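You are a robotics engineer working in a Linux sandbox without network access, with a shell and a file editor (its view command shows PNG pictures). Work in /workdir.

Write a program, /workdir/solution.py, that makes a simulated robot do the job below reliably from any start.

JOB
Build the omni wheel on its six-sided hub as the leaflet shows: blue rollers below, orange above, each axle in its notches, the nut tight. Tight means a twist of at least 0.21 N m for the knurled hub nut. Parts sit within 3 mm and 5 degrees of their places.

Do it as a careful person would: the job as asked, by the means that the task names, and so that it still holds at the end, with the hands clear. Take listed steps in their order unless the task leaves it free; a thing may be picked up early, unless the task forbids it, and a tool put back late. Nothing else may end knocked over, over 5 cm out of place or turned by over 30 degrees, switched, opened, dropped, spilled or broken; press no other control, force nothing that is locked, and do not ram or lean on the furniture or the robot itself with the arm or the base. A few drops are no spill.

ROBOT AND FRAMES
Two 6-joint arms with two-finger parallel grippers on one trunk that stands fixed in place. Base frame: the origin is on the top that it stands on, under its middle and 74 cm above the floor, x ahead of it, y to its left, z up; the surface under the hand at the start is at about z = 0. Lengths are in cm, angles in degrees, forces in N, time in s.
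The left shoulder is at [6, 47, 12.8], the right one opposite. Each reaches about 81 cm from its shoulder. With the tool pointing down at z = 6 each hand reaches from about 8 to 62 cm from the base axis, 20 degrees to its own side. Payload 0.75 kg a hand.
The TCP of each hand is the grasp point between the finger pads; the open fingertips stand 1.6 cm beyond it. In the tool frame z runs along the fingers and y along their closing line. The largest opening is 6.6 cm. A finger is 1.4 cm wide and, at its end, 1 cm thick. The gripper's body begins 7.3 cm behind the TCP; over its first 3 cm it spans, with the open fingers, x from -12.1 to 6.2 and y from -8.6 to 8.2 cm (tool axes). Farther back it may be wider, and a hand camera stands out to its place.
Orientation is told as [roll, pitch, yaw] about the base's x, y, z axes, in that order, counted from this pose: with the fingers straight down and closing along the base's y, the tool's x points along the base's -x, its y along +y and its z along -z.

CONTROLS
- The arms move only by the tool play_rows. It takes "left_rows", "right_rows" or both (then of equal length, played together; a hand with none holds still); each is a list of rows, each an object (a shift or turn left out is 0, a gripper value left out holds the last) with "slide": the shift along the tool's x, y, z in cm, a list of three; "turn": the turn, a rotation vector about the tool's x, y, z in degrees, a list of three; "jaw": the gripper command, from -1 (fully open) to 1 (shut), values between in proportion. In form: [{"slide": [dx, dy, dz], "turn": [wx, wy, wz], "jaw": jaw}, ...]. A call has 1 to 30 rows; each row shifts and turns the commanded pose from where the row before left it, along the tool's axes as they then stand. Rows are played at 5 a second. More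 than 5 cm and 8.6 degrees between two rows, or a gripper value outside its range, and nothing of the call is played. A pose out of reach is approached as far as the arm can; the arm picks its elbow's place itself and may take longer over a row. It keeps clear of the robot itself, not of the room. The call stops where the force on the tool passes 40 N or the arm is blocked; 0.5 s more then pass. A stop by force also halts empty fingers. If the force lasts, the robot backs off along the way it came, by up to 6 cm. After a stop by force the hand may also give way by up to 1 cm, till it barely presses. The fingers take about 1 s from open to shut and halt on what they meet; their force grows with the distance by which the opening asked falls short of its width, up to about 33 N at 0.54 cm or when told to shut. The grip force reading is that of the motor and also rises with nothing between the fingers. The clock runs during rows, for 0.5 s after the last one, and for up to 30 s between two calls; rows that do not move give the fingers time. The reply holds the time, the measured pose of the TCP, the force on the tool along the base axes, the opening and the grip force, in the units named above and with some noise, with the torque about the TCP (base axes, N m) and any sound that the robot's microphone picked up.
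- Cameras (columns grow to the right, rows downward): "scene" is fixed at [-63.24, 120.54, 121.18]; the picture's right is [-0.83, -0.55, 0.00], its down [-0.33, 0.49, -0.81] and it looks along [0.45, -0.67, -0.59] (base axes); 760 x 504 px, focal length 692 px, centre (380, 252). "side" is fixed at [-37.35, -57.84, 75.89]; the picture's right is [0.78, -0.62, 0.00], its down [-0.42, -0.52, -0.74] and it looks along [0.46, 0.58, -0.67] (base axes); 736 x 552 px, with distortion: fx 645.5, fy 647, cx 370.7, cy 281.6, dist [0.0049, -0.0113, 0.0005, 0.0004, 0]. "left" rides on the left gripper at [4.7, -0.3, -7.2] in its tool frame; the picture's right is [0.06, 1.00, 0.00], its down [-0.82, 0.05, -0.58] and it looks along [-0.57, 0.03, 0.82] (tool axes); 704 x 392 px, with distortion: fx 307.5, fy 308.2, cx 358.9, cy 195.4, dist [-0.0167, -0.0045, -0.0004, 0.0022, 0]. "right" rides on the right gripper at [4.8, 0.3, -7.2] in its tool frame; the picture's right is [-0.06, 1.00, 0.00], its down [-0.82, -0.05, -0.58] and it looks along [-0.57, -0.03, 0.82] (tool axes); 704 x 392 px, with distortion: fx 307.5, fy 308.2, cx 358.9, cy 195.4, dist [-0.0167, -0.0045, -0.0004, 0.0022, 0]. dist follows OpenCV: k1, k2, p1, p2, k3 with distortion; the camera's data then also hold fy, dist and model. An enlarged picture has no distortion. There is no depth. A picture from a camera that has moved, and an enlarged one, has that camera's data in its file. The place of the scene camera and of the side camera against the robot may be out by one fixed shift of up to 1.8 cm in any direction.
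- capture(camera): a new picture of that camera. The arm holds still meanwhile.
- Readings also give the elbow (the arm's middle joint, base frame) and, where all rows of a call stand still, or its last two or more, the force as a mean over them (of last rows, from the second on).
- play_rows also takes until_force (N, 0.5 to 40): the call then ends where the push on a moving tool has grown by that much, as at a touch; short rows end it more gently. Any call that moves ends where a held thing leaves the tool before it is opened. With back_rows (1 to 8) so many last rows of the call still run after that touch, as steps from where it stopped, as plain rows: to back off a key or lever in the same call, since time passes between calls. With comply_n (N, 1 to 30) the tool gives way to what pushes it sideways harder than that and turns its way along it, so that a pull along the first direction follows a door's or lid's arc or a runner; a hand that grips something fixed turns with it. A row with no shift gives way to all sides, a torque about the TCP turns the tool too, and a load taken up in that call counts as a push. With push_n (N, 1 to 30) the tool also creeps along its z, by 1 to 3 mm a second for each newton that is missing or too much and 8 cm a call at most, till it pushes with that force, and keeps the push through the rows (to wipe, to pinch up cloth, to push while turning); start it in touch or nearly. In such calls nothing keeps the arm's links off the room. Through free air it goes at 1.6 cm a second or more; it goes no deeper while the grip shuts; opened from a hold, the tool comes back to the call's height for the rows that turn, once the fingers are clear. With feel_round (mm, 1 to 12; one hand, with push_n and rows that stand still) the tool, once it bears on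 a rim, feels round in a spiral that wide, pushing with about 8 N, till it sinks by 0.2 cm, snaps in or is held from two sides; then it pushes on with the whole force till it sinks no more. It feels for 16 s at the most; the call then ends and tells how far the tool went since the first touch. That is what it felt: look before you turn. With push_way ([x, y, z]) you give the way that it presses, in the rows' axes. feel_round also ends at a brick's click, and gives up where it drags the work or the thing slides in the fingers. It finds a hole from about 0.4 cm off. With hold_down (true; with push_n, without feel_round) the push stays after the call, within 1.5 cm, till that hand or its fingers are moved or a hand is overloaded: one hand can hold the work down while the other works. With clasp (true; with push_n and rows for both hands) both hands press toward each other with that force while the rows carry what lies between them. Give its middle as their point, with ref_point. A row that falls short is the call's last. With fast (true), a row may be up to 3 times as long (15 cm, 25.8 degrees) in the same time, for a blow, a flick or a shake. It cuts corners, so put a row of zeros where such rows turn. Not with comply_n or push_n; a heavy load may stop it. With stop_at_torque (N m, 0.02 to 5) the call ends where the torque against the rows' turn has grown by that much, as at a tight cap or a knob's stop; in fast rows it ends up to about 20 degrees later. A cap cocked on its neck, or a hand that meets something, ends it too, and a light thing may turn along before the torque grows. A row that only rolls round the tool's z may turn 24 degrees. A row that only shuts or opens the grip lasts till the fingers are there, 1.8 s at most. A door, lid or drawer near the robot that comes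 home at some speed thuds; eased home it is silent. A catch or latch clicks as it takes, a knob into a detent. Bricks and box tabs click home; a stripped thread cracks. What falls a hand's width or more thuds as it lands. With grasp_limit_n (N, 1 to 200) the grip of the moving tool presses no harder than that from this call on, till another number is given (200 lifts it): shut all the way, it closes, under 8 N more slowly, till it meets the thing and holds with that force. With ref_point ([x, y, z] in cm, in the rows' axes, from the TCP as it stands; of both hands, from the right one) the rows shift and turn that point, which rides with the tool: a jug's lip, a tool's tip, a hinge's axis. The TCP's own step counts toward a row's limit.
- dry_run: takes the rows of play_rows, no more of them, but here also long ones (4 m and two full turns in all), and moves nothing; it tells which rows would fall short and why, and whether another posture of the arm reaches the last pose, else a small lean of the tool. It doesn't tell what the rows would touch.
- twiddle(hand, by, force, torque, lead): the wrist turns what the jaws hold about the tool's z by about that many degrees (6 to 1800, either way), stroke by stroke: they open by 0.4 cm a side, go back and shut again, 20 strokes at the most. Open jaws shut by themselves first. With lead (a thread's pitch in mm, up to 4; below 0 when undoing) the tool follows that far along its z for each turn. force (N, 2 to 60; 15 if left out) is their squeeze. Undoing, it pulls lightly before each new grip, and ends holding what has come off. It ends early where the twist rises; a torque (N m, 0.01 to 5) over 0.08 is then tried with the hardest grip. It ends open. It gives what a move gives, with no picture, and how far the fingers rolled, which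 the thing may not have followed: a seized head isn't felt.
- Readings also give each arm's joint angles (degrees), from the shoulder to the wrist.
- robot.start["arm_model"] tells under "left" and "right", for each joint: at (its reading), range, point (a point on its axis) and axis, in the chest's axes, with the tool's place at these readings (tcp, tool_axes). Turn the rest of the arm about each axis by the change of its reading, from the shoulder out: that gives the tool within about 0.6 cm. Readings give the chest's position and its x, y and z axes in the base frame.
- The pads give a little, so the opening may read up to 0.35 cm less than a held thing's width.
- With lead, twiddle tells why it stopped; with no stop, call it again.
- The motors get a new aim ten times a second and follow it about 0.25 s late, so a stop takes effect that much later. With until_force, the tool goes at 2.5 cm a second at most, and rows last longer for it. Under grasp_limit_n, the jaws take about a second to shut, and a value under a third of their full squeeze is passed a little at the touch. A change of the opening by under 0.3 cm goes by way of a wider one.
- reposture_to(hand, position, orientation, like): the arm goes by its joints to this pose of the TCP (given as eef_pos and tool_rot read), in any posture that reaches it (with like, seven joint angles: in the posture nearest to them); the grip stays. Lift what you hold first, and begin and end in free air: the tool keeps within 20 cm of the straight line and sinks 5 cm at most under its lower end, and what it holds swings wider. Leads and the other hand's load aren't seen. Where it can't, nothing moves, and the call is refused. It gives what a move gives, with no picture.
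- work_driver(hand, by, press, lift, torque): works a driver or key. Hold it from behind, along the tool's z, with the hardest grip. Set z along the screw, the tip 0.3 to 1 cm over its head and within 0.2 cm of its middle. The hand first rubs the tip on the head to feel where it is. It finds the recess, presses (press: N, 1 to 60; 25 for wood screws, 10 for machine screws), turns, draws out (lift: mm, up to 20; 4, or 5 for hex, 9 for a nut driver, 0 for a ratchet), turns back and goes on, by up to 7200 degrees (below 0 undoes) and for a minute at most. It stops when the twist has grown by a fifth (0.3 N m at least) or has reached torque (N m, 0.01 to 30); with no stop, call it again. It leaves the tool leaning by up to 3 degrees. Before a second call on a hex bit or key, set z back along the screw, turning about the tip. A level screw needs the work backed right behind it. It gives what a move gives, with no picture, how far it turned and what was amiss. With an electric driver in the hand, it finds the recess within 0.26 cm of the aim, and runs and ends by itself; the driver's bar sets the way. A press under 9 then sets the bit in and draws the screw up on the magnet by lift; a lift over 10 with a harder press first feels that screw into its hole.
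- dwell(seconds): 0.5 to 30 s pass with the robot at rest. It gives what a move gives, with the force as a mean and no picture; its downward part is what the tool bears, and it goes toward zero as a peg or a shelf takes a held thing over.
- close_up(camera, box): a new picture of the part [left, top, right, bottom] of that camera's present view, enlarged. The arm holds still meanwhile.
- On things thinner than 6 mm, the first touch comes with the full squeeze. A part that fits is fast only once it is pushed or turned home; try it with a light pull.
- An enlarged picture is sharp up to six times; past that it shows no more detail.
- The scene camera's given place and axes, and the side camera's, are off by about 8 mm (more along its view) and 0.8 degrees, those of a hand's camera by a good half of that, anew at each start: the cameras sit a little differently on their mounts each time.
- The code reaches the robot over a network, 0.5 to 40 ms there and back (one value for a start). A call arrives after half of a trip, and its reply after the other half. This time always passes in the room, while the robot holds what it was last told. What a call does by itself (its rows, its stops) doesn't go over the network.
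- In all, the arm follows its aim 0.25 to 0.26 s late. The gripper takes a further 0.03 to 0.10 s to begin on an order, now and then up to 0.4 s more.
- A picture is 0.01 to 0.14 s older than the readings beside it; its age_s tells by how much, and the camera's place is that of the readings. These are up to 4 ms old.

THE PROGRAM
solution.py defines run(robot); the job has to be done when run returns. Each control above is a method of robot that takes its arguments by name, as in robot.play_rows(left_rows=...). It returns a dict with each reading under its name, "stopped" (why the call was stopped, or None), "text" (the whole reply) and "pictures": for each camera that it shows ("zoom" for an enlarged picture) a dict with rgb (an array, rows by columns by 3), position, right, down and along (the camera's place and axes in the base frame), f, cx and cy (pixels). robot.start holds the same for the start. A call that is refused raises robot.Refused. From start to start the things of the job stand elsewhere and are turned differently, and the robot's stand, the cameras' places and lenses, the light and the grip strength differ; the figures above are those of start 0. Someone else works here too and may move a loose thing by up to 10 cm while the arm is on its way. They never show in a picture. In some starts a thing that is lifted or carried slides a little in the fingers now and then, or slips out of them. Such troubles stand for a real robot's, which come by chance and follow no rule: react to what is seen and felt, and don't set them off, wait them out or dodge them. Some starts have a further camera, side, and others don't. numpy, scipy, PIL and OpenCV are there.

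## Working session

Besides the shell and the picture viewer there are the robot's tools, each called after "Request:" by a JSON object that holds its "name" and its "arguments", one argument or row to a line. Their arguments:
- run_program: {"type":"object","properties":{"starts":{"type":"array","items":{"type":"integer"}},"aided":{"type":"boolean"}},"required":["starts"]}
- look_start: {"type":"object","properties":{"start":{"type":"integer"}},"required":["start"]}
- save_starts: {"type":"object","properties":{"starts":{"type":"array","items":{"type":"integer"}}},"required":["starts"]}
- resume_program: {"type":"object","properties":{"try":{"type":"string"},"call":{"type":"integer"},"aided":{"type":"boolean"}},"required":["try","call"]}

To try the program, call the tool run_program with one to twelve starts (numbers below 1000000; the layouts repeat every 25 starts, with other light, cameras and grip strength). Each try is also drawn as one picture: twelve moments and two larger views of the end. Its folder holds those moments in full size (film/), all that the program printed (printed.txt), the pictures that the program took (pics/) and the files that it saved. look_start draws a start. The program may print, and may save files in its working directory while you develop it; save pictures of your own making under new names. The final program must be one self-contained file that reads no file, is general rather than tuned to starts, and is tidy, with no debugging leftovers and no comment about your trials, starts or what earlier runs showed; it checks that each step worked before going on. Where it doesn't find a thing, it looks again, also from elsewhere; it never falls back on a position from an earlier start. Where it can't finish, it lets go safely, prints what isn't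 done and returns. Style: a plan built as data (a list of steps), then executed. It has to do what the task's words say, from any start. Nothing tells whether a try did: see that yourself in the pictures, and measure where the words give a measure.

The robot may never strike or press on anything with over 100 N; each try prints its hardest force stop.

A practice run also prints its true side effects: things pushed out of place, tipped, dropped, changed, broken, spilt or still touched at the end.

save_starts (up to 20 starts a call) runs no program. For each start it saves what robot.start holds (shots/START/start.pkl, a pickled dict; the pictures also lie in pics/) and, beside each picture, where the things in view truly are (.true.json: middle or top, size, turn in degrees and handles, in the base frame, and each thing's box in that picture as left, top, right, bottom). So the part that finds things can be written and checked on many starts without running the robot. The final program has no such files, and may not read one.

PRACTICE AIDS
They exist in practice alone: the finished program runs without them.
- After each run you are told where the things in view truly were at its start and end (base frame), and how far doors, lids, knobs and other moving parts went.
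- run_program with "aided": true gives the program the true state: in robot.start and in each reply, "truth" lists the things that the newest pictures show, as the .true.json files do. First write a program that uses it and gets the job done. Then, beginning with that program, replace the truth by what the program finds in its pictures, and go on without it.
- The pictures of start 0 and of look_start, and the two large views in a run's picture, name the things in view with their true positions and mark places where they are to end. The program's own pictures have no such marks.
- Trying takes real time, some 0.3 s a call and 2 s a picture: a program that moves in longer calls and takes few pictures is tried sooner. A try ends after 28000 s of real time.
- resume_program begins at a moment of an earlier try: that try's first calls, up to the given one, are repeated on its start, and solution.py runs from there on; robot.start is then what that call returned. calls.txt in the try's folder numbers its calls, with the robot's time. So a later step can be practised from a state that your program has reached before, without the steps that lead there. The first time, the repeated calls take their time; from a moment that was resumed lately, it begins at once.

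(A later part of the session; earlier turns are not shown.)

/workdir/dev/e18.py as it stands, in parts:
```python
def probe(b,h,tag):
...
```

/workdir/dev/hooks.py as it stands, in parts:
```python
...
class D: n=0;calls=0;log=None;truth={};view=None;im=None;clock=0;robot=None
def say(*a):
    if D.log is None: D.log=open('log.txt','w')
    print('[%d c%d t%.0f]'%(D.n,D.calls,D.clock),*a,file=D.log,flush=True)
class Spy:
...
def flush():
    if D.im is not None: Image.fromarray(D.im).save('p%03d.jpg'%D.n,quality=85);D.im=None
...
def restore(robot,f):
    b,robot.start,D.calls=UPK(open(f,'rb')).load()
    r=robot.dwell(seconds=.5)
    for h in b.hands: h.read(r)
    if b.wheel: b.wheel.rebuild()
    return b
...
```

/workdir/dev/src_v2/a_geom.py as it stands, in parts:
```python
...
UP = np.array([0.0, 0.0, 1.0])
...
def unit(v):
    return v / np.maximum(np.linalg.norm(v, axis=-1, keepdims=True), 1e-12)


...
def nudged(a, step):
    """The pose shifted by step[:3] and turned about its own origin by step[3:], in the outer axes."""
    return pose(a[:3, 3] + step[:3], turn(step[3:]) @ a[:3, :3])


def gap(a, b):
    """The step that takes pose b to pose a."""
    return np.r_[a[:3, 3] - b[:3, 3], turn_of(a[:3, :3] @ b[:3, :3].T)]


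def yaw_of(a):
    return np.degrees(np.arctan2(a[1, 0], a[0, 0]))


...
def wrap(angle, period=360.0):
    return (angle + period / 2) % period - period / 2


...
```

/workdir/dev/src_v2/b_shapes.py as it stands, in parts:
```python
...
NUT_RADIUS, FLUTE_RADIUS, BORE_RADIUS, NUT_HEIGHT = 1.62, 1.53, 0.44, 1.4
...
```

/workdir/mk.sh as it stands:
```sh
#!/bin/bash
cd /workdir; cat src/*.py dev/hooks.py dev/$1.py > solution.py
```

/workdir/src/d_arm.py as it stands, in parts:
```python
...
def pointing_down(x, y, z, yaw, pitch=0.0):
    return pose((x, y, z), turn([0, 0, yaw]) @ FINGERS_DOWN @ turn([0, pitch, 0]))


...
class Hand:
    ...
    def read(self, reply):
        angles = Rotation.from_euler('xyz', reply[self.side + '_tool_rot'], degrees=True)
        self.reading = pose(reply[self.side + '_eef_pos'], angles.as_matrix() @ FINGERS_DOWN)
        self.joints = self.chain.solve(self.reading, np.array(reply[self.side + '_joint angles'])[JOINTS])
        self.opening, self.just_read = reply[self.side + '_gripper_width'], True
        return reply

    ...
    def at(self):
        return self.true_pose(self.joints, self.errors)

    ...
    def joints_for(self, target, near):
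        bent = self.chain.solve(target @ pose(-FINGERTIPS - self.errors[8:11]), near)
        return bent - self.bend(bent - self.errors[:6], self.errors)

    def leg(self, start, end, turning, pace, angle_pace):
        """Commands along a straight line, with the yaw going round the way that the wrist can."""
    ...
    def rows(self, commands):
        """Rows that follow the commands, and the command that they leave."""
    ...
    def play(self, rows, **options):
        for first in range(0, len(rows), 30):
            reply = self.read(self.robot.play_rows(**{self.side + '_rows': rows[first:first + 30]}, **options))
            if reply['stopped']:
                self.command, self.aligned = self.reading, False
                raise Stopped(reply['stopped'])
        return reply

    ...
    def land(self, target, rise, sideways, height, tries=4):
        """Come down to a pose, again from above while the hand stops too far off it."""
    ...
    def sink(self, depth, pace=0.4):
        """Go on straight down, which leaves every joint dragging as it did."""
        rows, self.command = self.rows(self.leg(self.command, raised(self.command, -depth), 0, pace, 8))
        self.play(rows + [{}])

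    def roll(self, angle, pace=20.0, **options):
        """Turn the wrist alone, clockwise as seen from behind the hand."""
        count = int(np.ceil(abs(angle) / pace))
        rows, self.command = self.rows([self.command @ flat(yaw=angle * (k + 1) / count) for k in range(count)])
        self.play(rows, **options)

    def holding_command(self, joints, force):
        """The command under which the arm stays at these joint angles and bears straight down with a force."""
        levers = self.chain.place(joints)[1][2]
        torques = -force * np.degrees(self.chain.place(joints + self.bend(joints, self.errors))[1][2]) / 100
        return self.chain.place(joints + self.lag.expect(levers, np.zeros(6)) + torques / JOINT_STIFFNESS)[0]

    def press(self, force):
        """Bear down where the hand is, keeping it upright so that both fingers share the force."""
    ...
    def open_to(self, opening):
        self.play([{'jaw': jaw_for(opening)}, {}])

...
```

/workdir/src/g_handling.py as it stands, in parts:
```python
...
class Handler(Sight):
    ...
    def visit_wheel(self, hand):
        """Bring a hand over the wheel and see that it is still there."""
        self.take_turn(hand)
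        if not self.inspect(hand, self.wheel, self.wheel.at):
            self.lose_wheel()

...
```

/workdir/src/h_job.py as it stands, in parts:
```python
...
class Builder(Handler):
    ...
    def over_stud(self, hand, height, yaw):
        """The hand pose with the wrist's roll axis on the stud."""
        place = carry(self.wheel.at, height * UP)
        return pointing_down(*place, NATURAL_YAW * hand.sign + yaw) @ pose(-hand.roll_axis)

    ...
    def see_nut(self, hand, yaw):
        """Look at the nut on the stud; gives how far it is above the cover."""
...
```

```bash
cd /workdir && cat dev/hooks.py dev/e18.py; cat lg.sh; ls runs | tail -20; cat src/a_geom.py
```

```text
# ================= dev hooks
import pickle,time,traceback,os,glob
from PIL import Image
np.set_printoptions(precision=2,suppress=True,linewidth=190)
class D: n=0;calls=0;log=None;truth={};view=None;im=None;clock=0;robot=None
def say(*a):
    if D.log is None: D.log=open('log.txt','w')
    print('[%d c%d t%.0f]'%(D.n,D.calls,D.clock),*a,file=D.log,flush=True)
class Spy:
    def __init__(s,r): s.r=r;s.start=r.start;s.Refused=r.Refused;s.keep(r.start)
    def keep(s,r):
        D.clock=r.get('clock',D.clock)
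        if r.get('truth'): D.truth=r['truth']
    def __getattr__(s,n):
        def f(**k):
            D.calls+=1;r=getattr(s.r,n)(**k);s.keep(r)
            if r.get('stopped') or (n!='dry_run' and 'short' in r['text']): say('!!',n,r['stopped'] or r['text'][-200:])
            if 'sound' in r['text'] or 'hear' in r['text']: say('sound',[l for l in r['text'].split('\n') if 'sound' in l or 'hear' in l])
            return r
        return f
def flush():
    if D.im is not None: Image.fromarray(D.im).save('p%03d.jpg'%D.n,quality=85);D.im=None
def wrapm(cls,name):
    def deco(f):
        old=getattr(cls,name);setattr(cls,name,lambda *a,**k:f(old,*a,**k))
    return deco
@wrapm(Sight,'picture')
def _(old,s,hand,*a,**k):
    flush();v=old(s,hand,*a,**k);D.n+=1;D.im=(255*(v.rgb/255.)**.75).astype(np.uint8);D.view=v;return v
@wrapm(Belief,'correct')
def _(old,s,e,fit):
    say('   fit %.2f n%d inn'%(fit.score,fit.count),gap(fit.at,e[0]),'sd',np.sqrt(np.diag(e[2]))[[0,1,2,5]]);old(s,e,fit)
    rows=getattr(fit,'rows',None)
    if rows is not None:
        for p in D.view.pixels(carry(fit.at,rows[::2,:3])): cv2.circle(D.im,tuple(np.round(p).astype(int)),0,(255,0,255),-1)
_fs=fit_shape
def fit_shape(view,shape,guess,prior,reach=.3,others=(),anchor=None):
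    f=_fs(view,shape,guess,prior,reach,others,anchor)
    if f.count: f.rows=LAST[0]
    return f
LAST=[None];_ve=visible_edges
def visible_edges(*a):
    LAST[0]=_ve(*a);return LAST[0]
@wrapm(Sight,'fit')
def _(old,s,view,thing,*a,**k):
    f=old(s,view,thing,*a,**k);D.scores=getattr(D,'scores',[])+[round(f.score,2)];return f
for _n in ('track','recognise','inspect','survey','grasp','see_both','measure_fingers','measure_easel'):
    def mk(n):
        @wrapm(Builder,n)
        def _(old,s,hand,*a,**k):
            D.scores=[];t=time.process_time();r=old(s,hand,*a,**k)
            th=[x for x in a if isinstance(x,Thing)]
            if n in('track','recognise'): say('  ',n,'wheel' if th[0] is s.wheel else th[0].kind.name,bool(r) if n=='track' else '',np.array(D.scores),'%.1fs'%(time.process_time()-t))
            if n=='inspect': say(n,th[0].kind.name,r,th[0].at[:3,3],'%.1f'%yaw_of(th[0].at))
            if n=='survey': say(n,{k.name:[at[:2,3].round(1).tolist() for at in v] for k,v in s.sightings.items()})
            if n=='grasp': say(n,th[0].kind.name,'w',hand.opening,'in hand',th[0].at[:3,3])
            if n=='see_both': say(n,'in hand',s.part.at[:3,3],'w',hand.opening,'wheel',s.wheel.at[:3,3],'%.1f'%yaw_of(s.wheel.at))
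            if n=='measure_easel': say(n,r and s.easel[:2,3],r and yaw_of(s.easel))
            return r
    mk(_n)
@wrapm(Builder,'offset')
def _(old,s,seat):
    r=old(s,seat);say('OFFSET',r);return r
@wrapm(Sight,'against_post')
def _(old,s,*a):
    global fit_shape
    keep=fit_shape;fs=[]
    def fit_shape(*a):
        fs.append(keep(*a));return fs[-1]
    r=old(s,*a);fit_shape=keep;f=max(fs,key=lambda f:f.score);say('TWIST',np.array(r),np.array([x.score for x in fs]),f.count)
    if f.count:
        for p in D.view.pixels(carry(f.at,f.rows[:,:3])): cv2.circle(D.im,tuple(np.round(p).astype(int)),0,(0,255,0),-1)
    return r
@wrapm(Hand,'move')
def _(old,h,*t,**k):
    old(h,*t,**k);say(' move',h.side[0],t[-1][:3,3].round(1),'yaw %.0f'%wrap(yaw_of(t[-1])-180),'miss',gap(h.at,t[-1])[:3])
def truth_line():
    hub=[t for t in D.truth if 'sided' in t['name']]
    if hub:
        c=np.array(hub[0]['centre']);say('TRUTH hub',c,hub[0]['yaw'],hub[0]['tilt'],[(t['name'][:3],'r%.1f'%np.hypot(*(t['centre']-c)[:2]),t['centre'][2],t['yaw'],t['tilt']) for t in D.truth if t is not hub[0] and np.hypot(*(t['centre']-c)[:2])<7])
@wrapm(Sight,'roller_is_home')
def _(old,s,view,kind,seat,wheel_at):
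    keep=s.fit;fs=[]
    def fit(*a,**k):
        fs.append(keep(*a,**k));return fs[-1]
    s.fit=fit;r=old(s,view,kind,seat,wheel_at);del s.fit;f=max(fs,key=lambda f:f.score)
    e=carry(inverse(wheel_at@seat)@f.at,[[-1.55,0,0],[1.55,0,0]])
    say('HOME',bool(r),'%.2f'%f.score,f.count,'x %.2f'%e[:,0].mean(),'y',e[:,1],'z',e[:,2])
    if f.count:
        for p in D.view.pixels(carry(f.at,f.rows[:,:3])): cv2.circle(D.im,tuple(np.round(p).astype(int)),0,(0,255,0) if r else (255,0,0),-1)
    return r
@wrapm(Builder,'see_nut')
def _(old,s,hand,yaw):
    D.scores=[];r=old(s,hand,yaw);say('NUT left %.3f'%r,'wheel yaw %.1f'%yaw_of(s.wheel.at),np.array(D.scores));return r
import io
@wrapm(Builder,'move_wheel')
def _(old,s,hand,goal):
    say('NOTE move wheel',s.wheel.at[:2,3],'%.1f'%yaw_of(s.wheel.at),'->',goal[:2,3],'%.1f'%yaw_of(goal));old(s,hand,goal);say('NOTE moved',s.wheel.at[:3,3],'%.1f'%yaw_of(s.wheel.at),{k.name:v for k,v in s.wheel.rollers.items()});truth_line()
class PK(pickle.Pickler):
    def persistent_id(s,o):
        if isinstance(o,Spy): return 'robot'
        if isinstance(o,(Kind,type)):
            for n,v in globals().items():
                if v is o: return 'g:'+n
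        if isinstance(o,(Group,Prism)):
            for n,v in SHAPES.items():
                if v is o: return 's:'+n
        if isinstance(o,Screen): return 'none'
class UPK(pickle.Unpickler):
    def persistent_load(s,p):
        return D.robot if p=='robot' else None if p=='none' else globals()[p[2:]] if p[0]=='g' else SHAPES[p[2:]]
def snapshot(b):
    with open('state%04d.pkl'%D.calls,'wb') as f:
        st=dict(b.robot.start);st['pictures']={k:dict(v,rgb=np.broadcast_to(np.uint8(0),v['rgb'].shape)) for k,v in st['pictures'].items() if k in('left','right')}
        PK(f).dump((b,st,D.calls))
def restore(robot,f):
    b,robot.start,D.calls=UPK(open(f,'rb')).load()
    r=robot.dwell(seconds=.5)
    for h in b.hands: h.read(r)
    if b.wheel: b.wheel.rebuild()
    return b
_attempt=attempt
def attempt(robot,name,action,*arguments):
    say('STEP',name,arguments[0].side if arguments else '','cpu %.0f'%time.process_time())
    if arguments and isinstance(action.__self__,Builder): snapshot(action.__self__)
    def act(*a):
        try: action(*a)
        except Exception as e:
            say('Trouble',name,repr(e),'|',' < '.join('%s:%d'%(f.name,f.lineno) for f in traceback.extract_tb(e.__traceback__)[::-1] if f.name not in('_','<lambda>','act')));raise
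    r=_attempt(robot,name,act,*arguments);truth_line();return r
_run=run;_Builder=Builder
def run(robot):
    global Builder
    D.robot=robot=Spy(robot)
    if RESUME: Builder=lambda r:(globals().__setitem__('Builder',_Builder),restore(r,RESUME))[1]
    try: _run(robot)
    finally: flush();say('END cpu %.0f'%time.process_time())
RESUME=None
def probe(b,h,tag):
    r=h.read(b.robot.dwell(seconds=.5));w=b.wheel
    view=b.picture(h,w.bounds(.8));at=b.in_camera(h,w)[1]
    if getattr(b,'last',None) is not None: at=b.last
    best=None
    for yaw in (0,-5,-10,5,10):
        g=at@flat(yaw=yaw)
        f=b.fit(view,w,g,spread_about(g[:3,:3],[.5,.5,.3],[3,3,5]),.4,others=[(NUT.shape,g@flat(z=b.nut_height))])
        if best is None or f.score>best.score: best=f
    f=best;b.last=f.at;ih=h.true_mount(h.errors)@f.at;top=carry(ih,[0,0,7.06])
    n=max((b.fit(view,Thing(NUT,pose(),None),f.at@flat(z=b.nut_height,yaw=s),spread_about(at[:3,:3],[.05,.05,.1],[1,1,5]),.15) for s in(0,5,10,15)),key=lambda f:f.score)
    rd=inverse(h.at)@w.at
    for p in D.view.pixels(carry(f.at,f.rows[:,:3])): cv2.circle(D.im,tuple(np.round(p).astype(int)),0,(255,0,255),-1)
    say('NOTE',tag,'s%.2f'%f.score,'top',top,'slope',np.degrees(ih[:2,2]),'yaw %.1f'%yaw_of(ih),'nut %.1f'%wrap(yaw_of(inverse(f.at)@n.at),20),'| read top',carry(rd,[0,0,7.06]),np.degrees(rd[:2,2]),'%.1f'%yaw_of(rd),'F',r['left_wrist_force'],'M',r['left_moment'])
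@wrapm(Hand,'play')
def _(old,h,*a,**k):
    r=old(h,*a,**k)
    if getattr(D,'pl',0): say('NOTE  play',np.degrees(h.at[:2,2]),h.at[:3,3],'F',r['left_wrist_force'],'M',r['left_moment'])
    return r
def run(robot):
    D.robot=robot=Spy(robot);b=restore(robot,'/workdir/runs/032_start13/state0731.pkl');h=b.hands[0]
    b.visit_wheel(h)
    for rep in range(2):
        b.see_nut(h,40);b.last=None
        h.open_to(2.3);h.land(b.over_stud(h,b.nut_height+NUT_HEIGHT+.3,40),1.2,.1,.25);probe(b,h,'hover')
        h.sink(.6);probe(b,h,'touch');D.pl=1;h.press(33);D.pl=0;probe(b,h,'33')
        for k in range(4):
            h.roll(10,pace=2.7);b.last=b.last;probe(b,h,'roll%d'%k)
        h.press(0)
    flush()
#!/bin/bash
grep -E "STEP|OFFSET|TRUTH|grasp|Trouble|Error|!!|sound|False|TWIST|NOTE|HOME|NUT|END" /workdir/runs/$1*/log.txt | cut -c1-${2:-260}
031_start0
031_start1
031_start13
031_start16
031_start24
031_start4
031_start5
031_start6
032_start0
032_start12
032_start13
032_start14
032_start18
032_start2
032_start24
032_start4
032_start5
032_start7
033_start13
034_start13
import collections
import copy
import itertools

import cv2
import numpy as np
from scipy.spatial.transform import Rotation

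cv2.setNumThreads(1)
UP = np.array([0.0, 0.0, 1.0])


# ---------------------------------------------------------------- poses

def unit(v):
    return v / np.maximum(np.linalg.norm(v, axis=-1, keepdims=True), 1e-12)


def turn(vector):
    """Rotation matrix of a rotation vector in degrees."""
    return cv2.Rodrigues(np.radians(vector))[0]


def turn_of(matrix):
    return np.degrees(Rotation.from_matrix(matrix).as_rotvec())


def pose(place=(0, 0, 0), axes=None):
    out = np.eye(4)
    out[:3, 3] = place
    if axes is not None:
        out[:3, :3] = axes
    return out


def flat(x=0.0, y=0.0, z=0.0, yaw=0.0):
    return pose((x, y, z), turn([0, 0, yaw]))


def inverse(a):
    return pose(-a[:3, :3].T @ a[:3, 3], a[:3, :3].T)


def carry(a, points):
    return np.asarray(points) @ a[:3, :3].T + a[:3, 3]


def nudged(a, step):
    """The pose shifted by step[:3] and turned about its own origin by step[3:], in the outer axes."""
    return pose(a[:3, 3] + step[:3], turn(step[3:]) @ a[:3, :3])


def gap(a, b):
    """The step that takes pose b to pose a."""
    return np.r_[a[:3, 3] - b[:3, 3], turn_of(a[:3, :3] @ b[:3, :3].T)]


def yaw_of(a):
    return np.degrees(np.arctan2(a[1, 0], a[0, 0]))


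def tilt_of(a):
    return np.degrees(np.arccos(np.clip(a[2, 2], -1, 1)))


def wrap(angle, period=360.0):
    return (angle + period / 2) % period - period / 2


def raised(a, height):
    return pose((0, 0, height)) @ a
```

```bash
cd /workdir && grep NOTE runs/034_start13/log.txt | cut -c1-260; echo; grep NOTE runs/033_start13/log.txt | cut -c1-260; sed -n 1,60p src/b_shapes.py
```

```text
[3 c741 t802] NOTE hover s0.89 top [-0.08 -0.06  0.25] slope [0.19 0.29] yaw 171.0 nut -9.5 | read top [-0.08 -0.07  0.26] [0.22 0.21] 171.0 F [1.5, -1.2, 2.3] M [0.08, 0.03, -0.04]
[4 c744 t804] NOTE touch s0.88 top [-0.04 -0.01 -0.04] slope [-0.05  0.06] yaw 171.0 nut -9.6 | read top [-0.04  0.01 -0.04] [0.02 0.2 ] 170.9 F [1.2, -0.8, 8.5] M [0.0, 0.15, -0.02]
[4 c745 t807] NOTE  play [0.07 0.02] [19.   -0.64  7.01] F [-0.3, -0.4, 15.4] M [-0.13, 0.13, -0.03]
[4 c746 t808] NOTE  play [ 0.05 -0.12] [19.01 -0.64  6.99] F [1.9, -5.5, 33.4] M [0.02, -0.04, -0.03]
[5 c748 t809] NOTE 33 s0.90 top [-0.04 -0.03 -0.05] slope [-0.09 -0.02] yaw 171.0 nut -9.6 | read top [-0.03 -0.01 -0.07] [-0.07  0.1 ] 170.9 F [1.8, -6.2, 32.7] M [0.09, -0.07, -0.02]
[6 c751 t812] NOTE roll0 s0.91 top [-0.05 -0.02 -0.04] slope [0.02 0.12] yaw 161.9 nut 1.5 | read top [-0.05 -0.01 -0.07] [-0.08  0.05] 161.5 F [-0.7, -1.3, 29.5] M [-0.09, -0.07, 0.14]
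[7 c754 t816] NOTE roll1 s0.90 top [-0.06 -0.02 -0.03] slope [-0.12  0.04] yaw 152.4 nut -8.0 | read top [-0.06 -0.01 -0.07] [-0.    0.03] 151.5 F [-0.5, -0.5, 29.6] M [-0.07, -0.07, 0.23]
[8 c757 t819] NOTE roll2 s0.90 top [-0.06 -0.01 -0.03] slope [0.08 0.09] yaw 148.4 nut 8.2 | read top [-0.15  0.01 -0.04] [ 0.18 -0.03] 142.0 F [0.3, -0.7, 30.0] M [-0.02, -0.18, 0.32]
[9 c760 t822] NOTE roll3 s0.90 top [-0.06 -0.01 -0.03] slope [0.11 0.06] yaw 146.7 nut 6.4 | read top [-0.18 -0.01 -0.04] [ 0.24 -0.  ] 131.7 F [-1.3, -0.6, 31.0] M [-0.03, -0.2, 0.28]
[11 c767 t833] NOTE hover s0.88 top [-0.04  0.04  0.29] slope [0.11 0.54] yaw -173.8 nut 6.6 | read top [-0.06  0.05  0.3 ] [0.09 0.35] -173.8 F [1.1, -1.4, 2.3] M [0.03, 0.02, 0.04]
[12 c770 t836] NOTE touch s0.87 top [-0.07  0.05 -0.05] slope [0.07 0.42] yaw -173.8 nut 6.4 | read top [-0.1   0.05 -0.04] [0.1  0.34] -173.9 F [0.6, 1.1, 6.5] M [0.04, 0.08, 0.03]
[12 c771 t838] NOTE  play [ 0.18 -0.28] [18.92 -0.52  7.02] F [1.9, -3.0, 14.8] M [0.0, -0.19, -0.04]
[12 c772 t840] NOTE  play [ 0.13 -0.07] [18.92 -0.5   7.  ] F [-0.8, 0.4, 25.6] M [-0.15, -0.23, -0.03]
[13 c774 t841] NOTE 33 s0.88 top [-0.07  0.05 -0.05] slope [-0.    0.42] yaw -173.9 nut 6.2 | read top [-0.12  0.04 -0.07] [-0.1   0.23] -173.9 F [-0.3, 0.9, 24.8] M [-0.1, -0.23, -0.01]
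[14 c777 t844] NOTE roll0 s0.89 top [-0.04  0.03 -0.05] slope [0.11 0.43] yaw 176.9 nut 6.2 | read top [-0.11  0.01 -0.07] [0.01 0.3 ] 176.5 F [-0.9, -1.2, 28.2] M [-0.05, -0.27, 0.18]
[15 c780 t847] NOTE roll1 s0.91 top [-0.    0.02 -0.04] slope [0.2  0.49] yaw 168.0 nut 6.1 | read top [-0.07 -0.01 -0.09] [0.07 0.27] 166.9 F [-0.3, -1.0, 28.6] M [-0.09, -0.27, 0.18]
[16 c783 t850] NOTE roll2 s0.91 top [-0.01  0.   -0.03] slope [0.27 0.38] yaw 158.8 nut 6.0 | read top [-0.1  -0.02 -0.09] [0.2  0.22] 156.9 F [0.6, -0.7, 29.0] M [-0.05, -0.29, 0.18]
[17 c786 t854] NOTE roll3 s0.91 top [-0.01  0.01 -0.03] slope [0.19 0.17] yaw 150.5 nut 5.8 | read top [-0.13  0.03 -0.09] [0.26 0.14] 146.6 F [-0.1, -1.9, 29.9] M [-0.12, -0.33, 0.17]

[3 c741 t802] NOTE hover s0.88 top [-0.07 -0.04  0.22] slope [0.15 0.25] yaw 171.3 nut -9.8 | read top [-0.06 -0.03  0.24] [0.09 0.19] 171.3 F [0.5, -1.6, 0.8] M [0.06, 0.03, -0.05]
[4 c744 t804] NOTE touch s0.88 top [-0.09 -0.03 -0.03] slope [-0.01  0.14] yaw 171.3 nut -9.5 | read top [-0.1   0.   -0.01] [-0.01  0.17] 171.2 F [1.3, -0.5, 8.4] M [-0.01, 0.11, -0.06]
[5 c747 t808] NOTE 16 s0.90 top [-0.09 -0.07 -0.02] slope [-0.46  0.41] yaw 171.1 nut -9.6 | read top [-0.08 -0.04 -0.  ] [-0.41  0.57] 171.0 F [-0.9, -4.1, 14.8] M [-0.11, 0.19, -0.01]
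[6 c750 t811] NOTE 33 s0.91 top [-0.08 -0.05  0.  ] slope [-1.12  1.42] yaw 170.7 nut -9.6 | read top [-0.06 -0.02  0.01] [-1.11  1.55] 170.4 F [-1.6, -3.2, 32.3] M [-0.22, 0.39, 0.01]
[7 c753 t815] NOTE roll0 s0.89 top [-0.04 -0.05  0.01] slope [-0.91  1.73] yaw 161.4 nut 3.1 | read top [-0.03 -0.05  0.01] [-1.02  1.82] 160.7 F [-2.6, -1.0, 28.0] M [-0.28, 0.31, 0.16]
[8 c756 t818] NOTE roll1 s0.88 top [ 0.1  -0.02  0.02] slope [-1.09  1.83] yaw 151.7 nut -1.2 | read top [ 0.09 -0.03  0.  ] [-0.94  2.  ] 150.6 F [-1.2, -3.3, 27.5] M [-0.28, 0.29, 0.16]
[9 c759 t821] NOTE roll2 s0.88 top [ 0.2  -0.01  0.01] slope [-0.69  1.94] yaw 143.7 nut -5.4 | read top [0.1  0.03 0.02] [-0.62  2.15] 140.5 F [-1.7, -4.7, 29.2] M [-0.18, 0.3, 0.19]
[10 c762 t825] NOTE roll3 s0.89 top [0.35 0.01 0.01] slope [-0.37  2.05] yaw 137.3 nut -5.5 | read top [ 0.13  0.13 -0.01] [-0.2   2.18] 130.5 F [-2.2, -4.1, 30.1] M [-0.09, 0.27, 0.13]
[11 c765 t828] NOTE roll4 s0.88 top [0.5  0.01 0.01] slope [0.15 2.01] yaw 130.4 nut -5.9 | read top [0.2  0.24 0.  ] [0.12 2.08] 120.4 F [-1.7, -3.9, 26.6] M [-0.06, 0.21, 0.18]
[13 c772 t838] NOTE hover s0.89 top [-0.05  0.03  0.39] slope [0.08 0.09] yaw -178.8 nut -5.9 | read top [-0.08  0.06  0.4 ] [0.05 0.  ] -178.8 F [1.2, -6.6, 0.1] M [0.07, 0.06, 0.02]
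[14 c775 t842] NOTE touch s0.87 top [-0.02  0.07  0.14] slope [-0.24  0.03] yaw -178.9 nut -6.0 | read top [-0.03  0.06  0.15] [-0.35 -0.11] -178.8 F [1.9, -6.0, -0.3] M [0.06, 0.03, 0.03]
[15 c778 t845] NOTE 16 s0.88 top [-0.07 -0.07 -0.02] slope [-0.38  0.59] yaw -179.1 nut -6.0 | read top [-0.08 -0.06 -0.02] [-0.44  0.48] -179.1 F [-1.9, 0.8, 11.1] M [-0.17, 0.09, 0.01]
[16 c781 t849] NOTE 33 s0.90 top [-0.05 -0.08  0.  ] slope [-1.12  1.63] yaw -179.6 nut -6.1 | read top [-0.04 -0.05 -0.01] [-1.14  1.67] -179.8 F [-0.9, -3.6, 32.4] M [-0.18, 0.41, 0.01]
[17 c784 t852] NOTE roll0 s0.90 top [ 0.19 -0.05  0.  ] slope [-1.42  1.72] yaw 171.1 nut -6.0 | read top [ 0.17 -0.05 -0.01] [-1.54  1.74] 170.5 F [-2.0, -3.2, 26.8] M [-0.3, 0.29, 0.24]
[18 c787 t856] NOTE roll1 s0.90 top [ 0.34 -0.03  0.01] slope [-1.1   2.01] yaw 164.5 nut -5.9 | read top [ 0.16  0.04 -0.  ] [-1.16  2.02] 160.3 F [-2.1, -3.2, 27.0] M [-0.23, 0.32, 0.15]
[19 c790 t859] NOTE roll2 s0.87 top [ 0.5  -0.01  0.01] slope [-0.79  2.13] yaw 158.1 nut -6.2 | read top [0.17 0.14 0.02] [-0.85  2.08] 150.3 F [-1.8, -5.5, 28.0] M [-0.12, 0.31, 0.16]
[20 c793 t862] NOTE roll3 s0.88 top [ 0.66 -0.02  0.01] slope [-0.53  1.8 ] yaw 151.3 nut -6.2 | read top [0.25 0.25 0.01] [-0.51  2.01] 140.2 F [-2.4, -5.5, 27.8] M [-0.07, 0.28, 0.17]
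[21 c796 t866] NOTE roll4 s0.87 top [ 0.84 -0.04  0.01] slope [-0.13  1.72] yaw 143.6 nut -6.2 | read top [0.38 0.35 0.  ] [-0.18  2.02] 130.0 F [-3.2, -6.0, 26.3] M [-0.06, 0.26, 0.17]


# ---------------------------------------------------------------- shapes of the parts

def line_samples(a, b, normal, spacing=0.16):
    """Rows of [point, tangent, outward direction] along a straight edge."""
    a, b = np.array(a, float), np.array(b, float)
    count = max(1, int(round(np.linalg.norm(b - a) / spacing)))
    points = a + np.outer((np.arange(count) + 0.5) / count, b - a)
    return np.hstack([points, np.tile(np.r_[unit(b - a), unit(np.array(normal, float))], (count, 1))])


def moved_samples(a, rows):
    return np.hstack([carry(a, rows[:, :3]), rows[:, 3:6] @ a[:3, :3].T, rows[:, 6:] @ a[:3, :3].T])


class Prism:
    """Closed outlines (solid on their left) drawn up from z0 to z1."""
    CELL, HALF = 0.02, 5.3

    def __init__(self, outlines, z0, z1, top=True, foot=True, upright=True):
        self.z0, self.z1 = z0, z1
        side = int(2 * self.HALF / self.CELL)
        self.mask = np.zeros((side, side), np.uint8)
        cv2.fillPoly(self.mask, [np.round(((o + self.HALF) / self.CELL - 0.5) * 8).astype(np.int32)
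                                 for o in outlines], 1, shift=3)
        rows = []
        for outline in outlines:
            for before, a, b in zip(np.roll(outline, 1, 0), outline, np.roll(outline, -1, 0)):
                out, out_before = (unit(np.array([d[1], -d[0], 0])) for d in (b - a, a - before))
                if top:
                    rows.append(line_samples([*a, z1], [*b, z1], out + UP))
                if foot:
                    rows.append(line_samples([*a, z0], [*b, z0], out + 0.1 * UP, 0.3))
                if upright and out @ out_before < 0.8:
                    rows.append(line_samples([*a, z0], [*a, z1], out + out_before, 0.25))
        self.rows = np.vstack(rows)

    def edges(self, eye):
        return self.rows

    def holds(self, points):
        inside = (points[:, 2] > self.z0) & (points[:, 2] < self.z1)
        cells = np.clip(((points[inside, :2] + self.HALF) / self.CELL).astype(int), 0, len(self.mask) - 1)
        inside[inside] = self.mask[cells[:, 1], cells[:, 0]] > 0
        return inside


class Lathe:
    """A profile of (z, radius) turned about z; the rings listed show as edges."""

    def __init__(self, profile, rings, bore=0.0, spacing=0.12):
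        self.z, self.r = np.array(profile, float).T
        self.bore, self.spacing = bore, spacing
        rows = [np.zeros((0, 9))]
        for z, r, outward, upward in rings:
            angle = np.linspace(0, 2 * np.pi, max(12, int(2 * np.pi * r / spacing)), endpoint=False)
            radial = np.c_[np.cos(angle), np.sin(angle), 0 * angle]
            rows.append(np.hstack([r * radial + z * UP, np.cross(UP, radial), unit(outward * radial + upward * UP)]))
        self.rows = np.vstack(rows)
```

```bash
cd /workdir && for s in 4 13 2 5 7 12 14 18; do echo "== $s"; grep -E "STEP (tighten|run the)|!! play_rows" runs/032_start$s/log.txt | tail -4 | cut -c1-200; done; grep -E "^(NUT_|STUD_|THREAD|NECK|POST_|ORBIT|CARRIER|COVER|FLANGE|ROLLER_|AXLE|NOTCH)" src/b_shapes.py; grep -n "def finger_edges" -A32 src/b_shapes.py
```

```text
== 4
[176 c910 t1252] STEP tighten the nut left cpu 116
[183 c972 t1404] STEP tighten the nut left cpu 122
[190 c1034 t1549] STEP tighten the nut left cpu 127
[195 c1072 t1630] !! play_rows stopped in row 3 (left hand): the torque grew by the amount asked; the commanded pose is now the measured one
== 13
[159 c922 t1243] STEP tighten the nut left cpu 106
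[166 c984 t1391] STEP tighten the nut left cpu 112
[173 c1046 t1531] STEP tighten the nut left cpu 117
[180 c1108 t1672] STEP tighten the nut right cpu 123
== 2
[129 c560 t640] STEP run the nut down left cpu 80
[140 c665 t832] STEP tighten the nut left cpu 88
[144 c700 t909] !! play_rows stopped in row 9 (left hand): the torque grew by the amount asked; the commanded pose is now the measured one
== 5
[125 c515 t598] STEP run the nut down left cpu 71
[136 c621 t792] STEP tighten the nut left cpu 78
[138 c632 t810] !! play_rows stopped in row 8 (left hand): the torque grew by the amount asked; the commanded pose is now the measured one
== 7
[140 c610 t668] STEP run the nut down left cpu 84
[151 c711 t854] STEP tighten the nut left cpu 92
[153 c726 t882] !! play_rows stopped in row 18 (left hand): the torque grew by the amount asked; the commanded pose is now the measured one
== 12
[136 c549 t645] STEP run the nut down left cpu 78
[147 c646 t827] STEP tighten the nut left cpu 85
[150 c670 t875] !! play_rows stopped in row 9 (left hand): the torque grew by the amount asked; the commanded pose is now the measured one
== 14
[136 c632 t636] STEP run the nut down left cpu 85
[148 c749 t849] STEP tighten the nut left cpu 94
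[151 c771 t891] !! play_rows stopped in row 5 (left hand): the torque grew by the amount asked; the commanded pose is now the measured one
== 18
[143 c615 t684] STEP run the nut down left cpu 80
[154 c721 t877] STEP tighten the nut left cpu 89
[156 c734 t898] !! play_rows stopped in row 10 (left hand): the torque grew by the amount asked; the commanded pose is now the measured one
ORBIT, NOTCH_HALF, NOTCH_END, NOTCH_DEPTH = 4.05, 0.24, 1.96, 0.55
FLANGE_RADIUS, FLANGE_TOP, POST_APOTHEM, POST_TOP = 2.9, 0.8, 0.82, 5.1
NECK_APOTHEM, NECK_TOP, STUD_RADIUS, STUD_TOP, THREAD_PITCH = 0.565, 5.5, 0.4, 6.9, 0.125
ROLLER_RADIUS, AXLE_RADIUS, AXLE_HALF = 1.1, 0.2, 1.85
NUT_RADIUS, FLUTE_RADIUS, BORE_RADIUS, NUT_HEIGHT = 1.62, 1.53, 0.44, 1.4
189:def finger_edges(opening):
190-    """The fingers' outlines as their own camera sees them."""
191-    rows = []
192-    for side in (-1, 1):
193-        near, far = np.array([[0.505, side * opening / 2, 0], [-0.505, side * opening / 2, 0]]) + FINGER_SHELL
194-        back = near + [0, side * 0.15, 0]
195-        rows += [line_samples(near, far, UP, 0.05),
196-                 line_samples(back, back + 2.5 * np.array([0.207, side * 0.436, -1]), UP, 0.08),
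197-                 line_samples(far, far + 2.5 * np.array([-0.329, side * 0.089, -1]), UP, 0.08)]
198-    return Wire(rows)
199-
200-
201-def finger_bodies(opening):
202-    """Convex bodies that cover the fingers in their own camera's picture."""
203-    corners = np.array([[0.51, 0, 0], [0.51, 0.15, 0], [-0.51, 0, 0], [1.65, 2.45, -5.3], [1.9, 12, -5.3],
204-                        [-3.15, 0.7, -8], [-3.15, 12, -8]]) + FINGER_SHELL + [0, opening / 2, 0]
205-    return [corners, corners * [1, -1, 1]]
206-
207-
208-def build_shapes():
209-    flange, post, lead, cone, stud = hub_parts()
210-    return {
211-        'hub': Group([(shape, pose()) for shape in (flange, post, lead, cone, stud)]),
212-        'post': Group([(shape, pose()) for shape in (post, lead, cone, stud)]),
213-        'stud': Group([(shape, pose()) for shape in (Screen(post), cone, stud)]),
214-        'lower carrier': Group(plate(0, CARRIER, 0, True)),
215-        'middle carrier': Group(plate(0, COVER, 0, False) + plate(COVER, COVER + CARRIER, 30, True)),
216-        'star cover': Group(plate(0, COVER, 30, False)),
217-        'roller': roller_shape(),
218-        'nut': nut_shape(),
219-    }
```

```bash
cd /workdir && grep -E "STEP tighten" runs/032_start4/log.txt | head -2; ls runs/032_start4/ | grep state | tail -8; python - <<'E'
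s=open('dev/e18.py').read()
head=s[:s.index('def run(robot):')]
open('dev/e19.py','w').write(head+'''
def press2(h,force,b):
    bias=np.zeros(6);rad=unit((h.at[:3,3]-h.chain.points[0])*[1,1,0]);side=np.cross(UP,rad)
    for share in (.5,1,1,1):
        upright=pointing_down(*h.at[:3,3],yaw_of(h.at)-180)
        c=h.holding_command(h.joints_for(nudged(upright,bias+np.r_[0,0,0,rad*b]),h.joints),share*force)
        rows,h.command=h.rows(h.leg(h.command,c,0,.6,8));r=h.play(rows+[{}])
        lean=gap(upright,h.at)[3:]@side
        if share==1 and abs(lean)<.35: break
        bias[3:]+=lean*side
    return rad,side
def run(robot):
    D.robot=robot=Spy(robot)
    f=[f for f in ('032_start13/state0731','032_start4/state0724') if abs(int(STATES[f])-robot.start['clock'])<3][0]
    b=restore(robot,'/workdir/runs/%s.pkl'%f);h=b.hands[0]
    b.visit_wheel(h)
    for k,bb in enumerate((0,0,1,-1,2,-2,0.5,-0.5)):
        b.see_nut(h,25);b.last=None
        h.open_to(2.3);h.land(b.over_stud(h,b.nut_height+NUT_HEIGHT+.3,25),1.2,.1,.25)
        h.sink(.6);rad,side=press2(h,33,bb)
        def rep(tag):
            r=h.read(robot.dwell(seconds=.5));g=gap(h.at,pointing_down(*h.at[:3,3],yaw_of(h.at)-180))[3:];F=np.array(r['left_wrist_force']);M=np.array(r['left_moment'])
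            say('NOTE',tag,'b',bb,'lean rad %.2f side %.2f'%(g@rad,g@side),'F rad %.1f side %.1f z %.1f'%(F@rad,F@side,F[2]),'M rad %.2f side %.2f z %.2f'%(M@rad,M@side,M[2]))
        rep('press')
        if k<2: probe(b,h,'   ')
        for j in range(4 if k==0 else 2):
            h.roll(10 if k==0 else 6,pace=2.7);rep('  roll')
        if k<2: probe(b,h,'   ')
        h.press(0)
    flush()
STATES={'032_start13/state0731':T13,'032_start4/state0724':T4}
''')
E
grep "c731 " runs/032_start13/log.txt | head -2
```

```text
[153 c719 t812] STEP tighten the nut left cpu 99
[160 c779 t960] STEP tighten the nut left cpu 104
state0779.pkl
state0841.pkl
state0905.pkl
state0910.pkl
state0972.pkl
state1034.pkl
state1075.pkl
state1077.pkl
[137 c731 t789]    recognise wheel  [0.88] 0.1s
[137 c731 t789]    fit 0.88 n432 inn [ 0.04  0.03  0.   -0.03 -0.42  0.52] sd [0.16 0.13 0.1  6.53]
```

```bash
cd /workdir && sed -i 's/state0724/state0719/g; s/:T13/:787/; s/:T4}/:812}/; s/<3\]\[0\]/<8][0]/' dev/e19.py && grep "STEP tighten" runs/032_start13/log.txt | head -1; ./mk.sh e19 && python -c "import ast;ast.parse(open('solution.py').read())"
```

```text
[137 c731 t789] STEP tighten the nut left cpu 88
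```

Request:
{"name": "resume_program", "arguments": {
  "try": "032_start13",
  "call": 731
}}

```text
start 13: the program ran to its end; ended at 950 s after 124 calls; force stops 0; side effects: none; picture: runs/035_start13/film.png
truly, at the start (base frame, cm): six-sided hub middle [17.7, -1.1, 3.5], turned -99.0 degrees; lower carrier middle [17.4, 16.7, 1.2], turned -100.0 degrees; middle carrier middle [14.8, -20.1, 1.6], turned -90.0 degrees; star cover middle [14.9, -32.7, 0.8], turned -90.0 degrees; blue roller middle [6.2, 31.7, 1.5], turned -100.0 degrees; blue roller middle [5.0, 24.8, 1.5], turned -100.0 degrees; blue roller middle [3.8, 17.9, 1.5], turned -100.0 degrees; blue roller middle [10.9, 30.8, 1.5], turned -100.0 degrees; blue roller middle [9.7, 23.9, 1.5], turned -100.0 degrees; blue roller middle [8.5, 17.0, 1.5], turned -100.0 degrees; orange roller middle [1.2, -19.5, 1.5], turned -90.0 degrees; orange roller middle [1.2, -26.5, 1.5], turned -90.0 degrees; orange roller middle [1.3, -33.5, 1.5], turned -90.0 degrees; orange roller middle [6.0, -19.4, 1.5], turned -90.0 degrees; orange roller middle [6.0, -26.4, 1.5], turned -90.0 degrees; orange roller middle [6.1, -33.4, 1.5], turned -90.0 degrees
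truly, at the end (base frame, cm): six-sided hub middle [17.7, -0.9, 3.5], turned -131.0 degrees; lower carrier middle [17.7, -0.9, 1.6], turned -130.0 degrees; middle carrier middle [17.7, -0.9, 3.6], turned -131.0 degrees; star cover middle [17.7, -0.9, 5.3], turned -131.0 degrees; blue roller middle [13.8, -0.2, 2.0], turned -100.0 degrees; blue roller middle [15.1, -4.0, 2.0], turned -40.0 degrees; blue roller middle [21.6, -1.6, 2.0], turned -100.0 degrees; blue roller middle [20.3, 2.1, 2.0], turned -40.0 degrees; blue roller middle [16.3, 2.8, 2.0], turned -161.0 degrees; blue roller middle [19.0, -4.7, 2.0], turned -160.0 degrees; orange roller middle [18.4, 3.0, 4.4], turned 169.0 degrees; orange roller middle [21.4, 0.3, 4.4], turned -71.0 degrees; orange roller middle [16.9, -4.8, 4.4], turned 169.0 degrees; orange roller middle [20.6, -3.6, 4.4], turned -131.0 degrees; orange roller middle [14.7, 1.7, 4.4], turned -131.0 degrees; orange roller middle [13.9, -2.2, 4.4], turned -71.0 degrees
```

```bash
cd /workdir; grep -E "NOTE|!!" runs/035_start13/log.txt | cut -c1-200
```

```text
[2 c743 t805] NOTE press b 0 lean rad -0.08 side -0.12 F rad 5.5 side -0.5 z 32.3 M rad 0.24 side 0.03 z 0.01
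[3 c745 t806] NOTE     s0.90 top [-0.08 -0.01 -0.03] slope [-0.05 -0.03] yaw 156.0 nut -9.5 | read top [-0.07 -0.02 -0.06] [-0.07 -0.03] 155.8 F [0.9, -4.4, 34.2] M [0.07, -0.16, -0.05]
[3 c747 t810] NOTE   roll b 0 lean rad -0.09 side -0.07 F rad 1.3 side 0.9 z 30.3 M rad 0.12 side -0.10 z 0.14
[3 c749 t812] NOTE   roll b 0 lean rad -0.10 side -0.06 F rad 0.7 side -0.3 z 30.4 M rad 0.19 side -0.08 z 0.19
[3 c751 t814] NOTE   roll b 0 lean rad -0.05 side 0.16 F rad 0.4 side -0.7 z 30.2 M rad 0.21 side -0.15 z 0.27
[3 c753 t817] NOTE   roll b 0 lean rad -0.10 side 0.10 F rad -0.5 side 0.1 z 31.3 M rad 0.23 side -0.18 z 0.29
[4 c755 t818] NOTE     s0.37 top [ 0.03 -0.09  0.59] slope [ 0.34 -2.42] yaw 163.6 nut -1.7 | read top [-0.21  0.03 -0.08] [ 0.11 -0.01] 116.8 F [-0.2, 1.2, 28.6] M [-0.14, -0.2, 0.13]
[5 c764 t832] NOTE press b 0 lean rad 0.03 side -0.21 F rad 3.8 side -0.9 z 30.4 M rad 0.34 side -0.00 z 0.00
[6 c766 t833] NOTE     s0.91 top [-0.    0.05 -0.04] slope [-0.03  0.4 ] yaw 171.1 nut 6.6 | read top [-0.02  0.03 -0.06] [-0.15  0.14] 171.0 F [0.0, -4.4, 30.9] M [0.13, -0.32, 0.0]
[6 c768 t836] NOTE   roll b 0 lean rad 0.04 side -0.05 F rad 1.0 side -0.7 z 29.1 M rad 0.30 side -0.13 z 0.13
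[6 c770 t838] NOTE   roll b 0 lean rad 0.05 side 0.26 F rad -2.2 side -1.2 z 29.2 M rad 0.30 side -0.14 z 0.17
[7 c772 t840] NOTE     s0.89 top [-0.16  0.05 -0.04] slope [0.38 0.07] yaw 160.6 nut 6.4 | read top [-0.18  0.03 -0.06] [0.36 0.17] 159.7 F [-1.1, 2.1, 28.9] M [-0.09, -0.37, 0.12]
[8 c783 t856] NOTE press b 1 lean rad 0.42 side -0.15 F rad -1.1 side 0.3 z 26.9 M rad -0.04 side -0.18 z -0.11
[8 c785 t858] NOTE   roll b 1 lean rad 0.43 side -0.16 F rad -0.1 side 0.1 z 27.7 M rad 0.05 side -0.15 z 0.14
[8 c787 t860] NOTE   roll b 1 lean rad 0.42 side -0.29 F rad 0.8 side 0.4 z 27.7 M rad 0.08 side -0.12 z 0.18
[9 c798 t876] NOTE press b -1 lean rad -0.38 side -0.05 F rad 2.1 side -0.0 z 26.3 M rad 0.29 side -0.04 z 0.04
[9 c800 t878] NOTE   roll b -1 lean rad -0.36 side 0.28 F rad 1.3 side -1.0 z 34.1 M rad 0.56 side 0.07 z 0.10
[9 c802 t881] NOTE   roll b -1 lean rad -0.32 side 0.52 F rad -0.0 side -0.9 z 32.4 M rad 0.49 side -0.06 z 0.19
[10 c811 t893] NOTE press b 2 lean rad 1.11 side -0.19 F rad 4.5 side 1.9 z 29.1 M rad -0.21 side -0.09 z -0.05
[10 c813 t895] NOTE   roll b 2 lean rad 0.93 side -0.24 F rad -0.4 side 1.7 z 25.4 M rad -0.15 side -0.31 z 0.10
[10 c815 t897] NOTE   roll b 2 lean rad 0.81 side -0.52 F rad 2.8 side 0.6 z 24.8 M rad -0.19 side -0.29 z 0.10
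[11 c824 t910] NOTE press b -2 lean rad -0.71 side 0.26 F rad -1.2 side -2.7 z 32.9 M rad 0.55 side 0.00 z -0.16
[11 c826 t912] NOTE   roll b -2 lean rad -0.86 side 0.50 F rad 2.8 side -0.8 z 31.5 M rad 0.61 side 0.02 z 0.12
[11 c828 t914] NOTE   roll b -2 lean rad -0.78 side 0.83 F rad -3.4 side -1.0 z 29.6 M rad 0.47 side -0.15 z 0.11
[12 c837 t927] NOTE press b 0.5 lean rad 0.31 side -0.06 F rad -1.6 side 0.0 z 24.8 M rad 0.06 side -0.18 z -0.07
[12 c839 t929] NOTE   roll b 0.5 lean rad 0.22 side 0.04 F rad -1.8 side -0.2 z 25.3 M rad 0.12 side -0.24 z 0.16
[12 c841 t931] NOTE   roll b 0.5 lean rad 0.24 side 0.04 F rad 0.6 side 0.9 z 26.6 M rad 0.16 side -0.23 z 0.16
[13 c850 t944] NOTE press b -0.5 lean rad -0.08 side -0.10 F rad 1.3 side -1.3 z 27.9 M rad 0.26 side -0.12 z -0.01
[13 c852 t946] NOTE   roll b -0.5 lean rad -0.17 side 0.17 F rad -0.7 side -0.8 z 29.4 M rad 0.24 side -0.12 z 0.24
[13 c854 t948] NOTE   roll b -0.5 lean rad -0.14 side 0.21 F rad -0.5 side -0.4 z 29.9 M rad 0.31 side -0.09 z 0.23
```

```bash
cd /workdir && python - <<'E'
s=open('dev/e19.py').read()
head=s[:s.index('def run(robot):')]
open('dev/e20.py','w').write(head+'''
def run(robot):
    D.robot=robot=Spy(robot)
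    f=[f for f in STATES if abs(int(STATES[f])-robot.start['clock'])<8][0]
    b=restore(robot,'/workdir/runs/%s.pkl'%f);h=b.hands[0]
    b.visit_wheel(h)
    for k,(op,pace) in enumerate(((2.3,2.7),(2.3,.7),(2.7,2.7),(1.9,2.7),(0,2.7),(0,2.7),(2.5,2.7),(2.3,2.7))):
        b.see_nut(h,25);b.last=None
        if op:
            h.open_to(op);h.land(b.over_stud(h,b.nut_height+NUT_HEIGHT+.3,25),1.2,.1,.25);h.sink(.6)
        else:
            h.open_to(4.2);h.land(b.over_stud(h,b.nut_height+.6,25),1.2,.1,.1);h.open_to(0);say('NOTE gripped',h.opening,h.at[:3,3])
        rad,side=press2(h,33,0)
        def rep(tag):
            r=h.read(robot.dwell(seconds=.5));g=gap(h.at,pointing_down(*h.at[:3,3],yaw_of(h.at)-180))[3:];F=np.array(r['left_wrist_force']);M=np.array(r['left_moment'])
            say('NOTE',tag,'op',op,h.opening,'z %.2f'%h.at[2,3],'lag %.2f'%wrap(yaw_of(h.command)-yaw_of(h.reading)),'lean rad %.2f side %.2f'%(g@rad,g@side),'F rad %.1f side %.1f z %.1f'%(F@rad,F@side,F[2]),'M rad %.2f side %.2f z %.2f'%(M@rad,M@side,M[2]))
        rep('press');probe(b,h,'   ')
        for j in range(4 if k==0 else 3):
            h.roll(10 if k==0 else 5,pace=pace);rep('  roll')
            if k==0 and j<3: probe(b,h,'   ')
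        probe(b,h,'   ')
        h.press(0)
        if not op: h.open_to(4.4)
    flush()
STATES={'032_start13/state0731':789,'032_start4/state0719':812}
''')
E
./mk.sh e20
```

```text
(no output)
```

Request:
{"name": "resume_program", "arguments": {
  "try": "032_start13",
  "call": 731
}}

```text
start 13: the program ran to its end; ended at 998 s after 171 calls; force stops 0; side effects: none; picture: runs/036_start13/film.png
truly, at the start (base frame, cm): six-sided hub middle [17.7, -1.1, 3.5], turned -99.0 degrees; lower carrier middle [17.4, 16.7, 1.2], turned -100.0 degrees; middle carrier middle [14.8, -20.1, 1.6], turned -90.0 degrees; star cover middle [14.9, -32.7, 0.8], turned -90.0 degrees; blue roller middle [6.2, 31.7, 1.5], turned -100.0 degrees; blue roller middle [5.0, 24.8, 1.5], turned -100.0 degrees; blue roller middle [3.8, 17.9, 1.5], turned -100.0 degrees; blue roller middle [10.9, 30.8, 1.5], turned -100.0 degrees; blue roller middle [9.7, 23.9, 1.5], turned -100.0 degrees; blue roller middle [8.5, 17.0, 1.5], turned -100.0 degrees; orange roller middle [1.2, -19.5, 1.5], turned -90.0 degrees; orange roller middle [1.2, -26.5, 1.5], turned -90.0 degrees; orange roller middle [1.3, -33.5, 1.5], turned -90.0 degrees; orange roller middle [6.0, -19.4, 1.5], turned -90.0 degrees; orange roller middle [6.0, -26.4, 1.5], turned -90.0 degrees; orange roller middle [6.1, -33.4, 1.5], turned -90.0 degrees
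truly, at the end (base frame, cm): six-sided hub middle [17.6, -0.4, 3.5], turned 170.0 degrees; lower carrier middle [17.6, -0.4, 1.6], turned 171.0 degrees; middle carrier middle [17.6, -0.4, 3.6], turned 170.0 degrees; star cover middle [17.6, -0.4, 5.3], turned 170.0 degrees; blue roller middle [16.1, 3.3, 2.0], turned -159.0 degrees; blue roller middle [13.7, 0.2, 2.0], turned -99.0 degrees; blue roller middle [21.5, -1.0, 2.0], turned -99.0 degrees; blue roller middle [20.1, 2.7, 2.0], turned 140.0 degrees; blue roller middle [15.0, -3.5, 2.0], turned 141.0 degrees; orange roller middle [21.3, 1.1, 4.4], turned 110.0 degrees; orange roller middle [20.6, -2.9, 4.4], turned -130.0 degrees; orange roller middle [13.8, -1.8, 4.4], turned 110.0 degrees; orange roller middle [16.8, -4.3, 4.4], turned 170.0 degrees; orange roller middle [18.2, 3.6, 4.4], turned 170.0 degrees; orange roller middle [14.5, 2.2, 4.4], turned -130.0 degrees; knurled hub nut middle [17.6, -0.4, 6.4], turned -147.0 degrees
```

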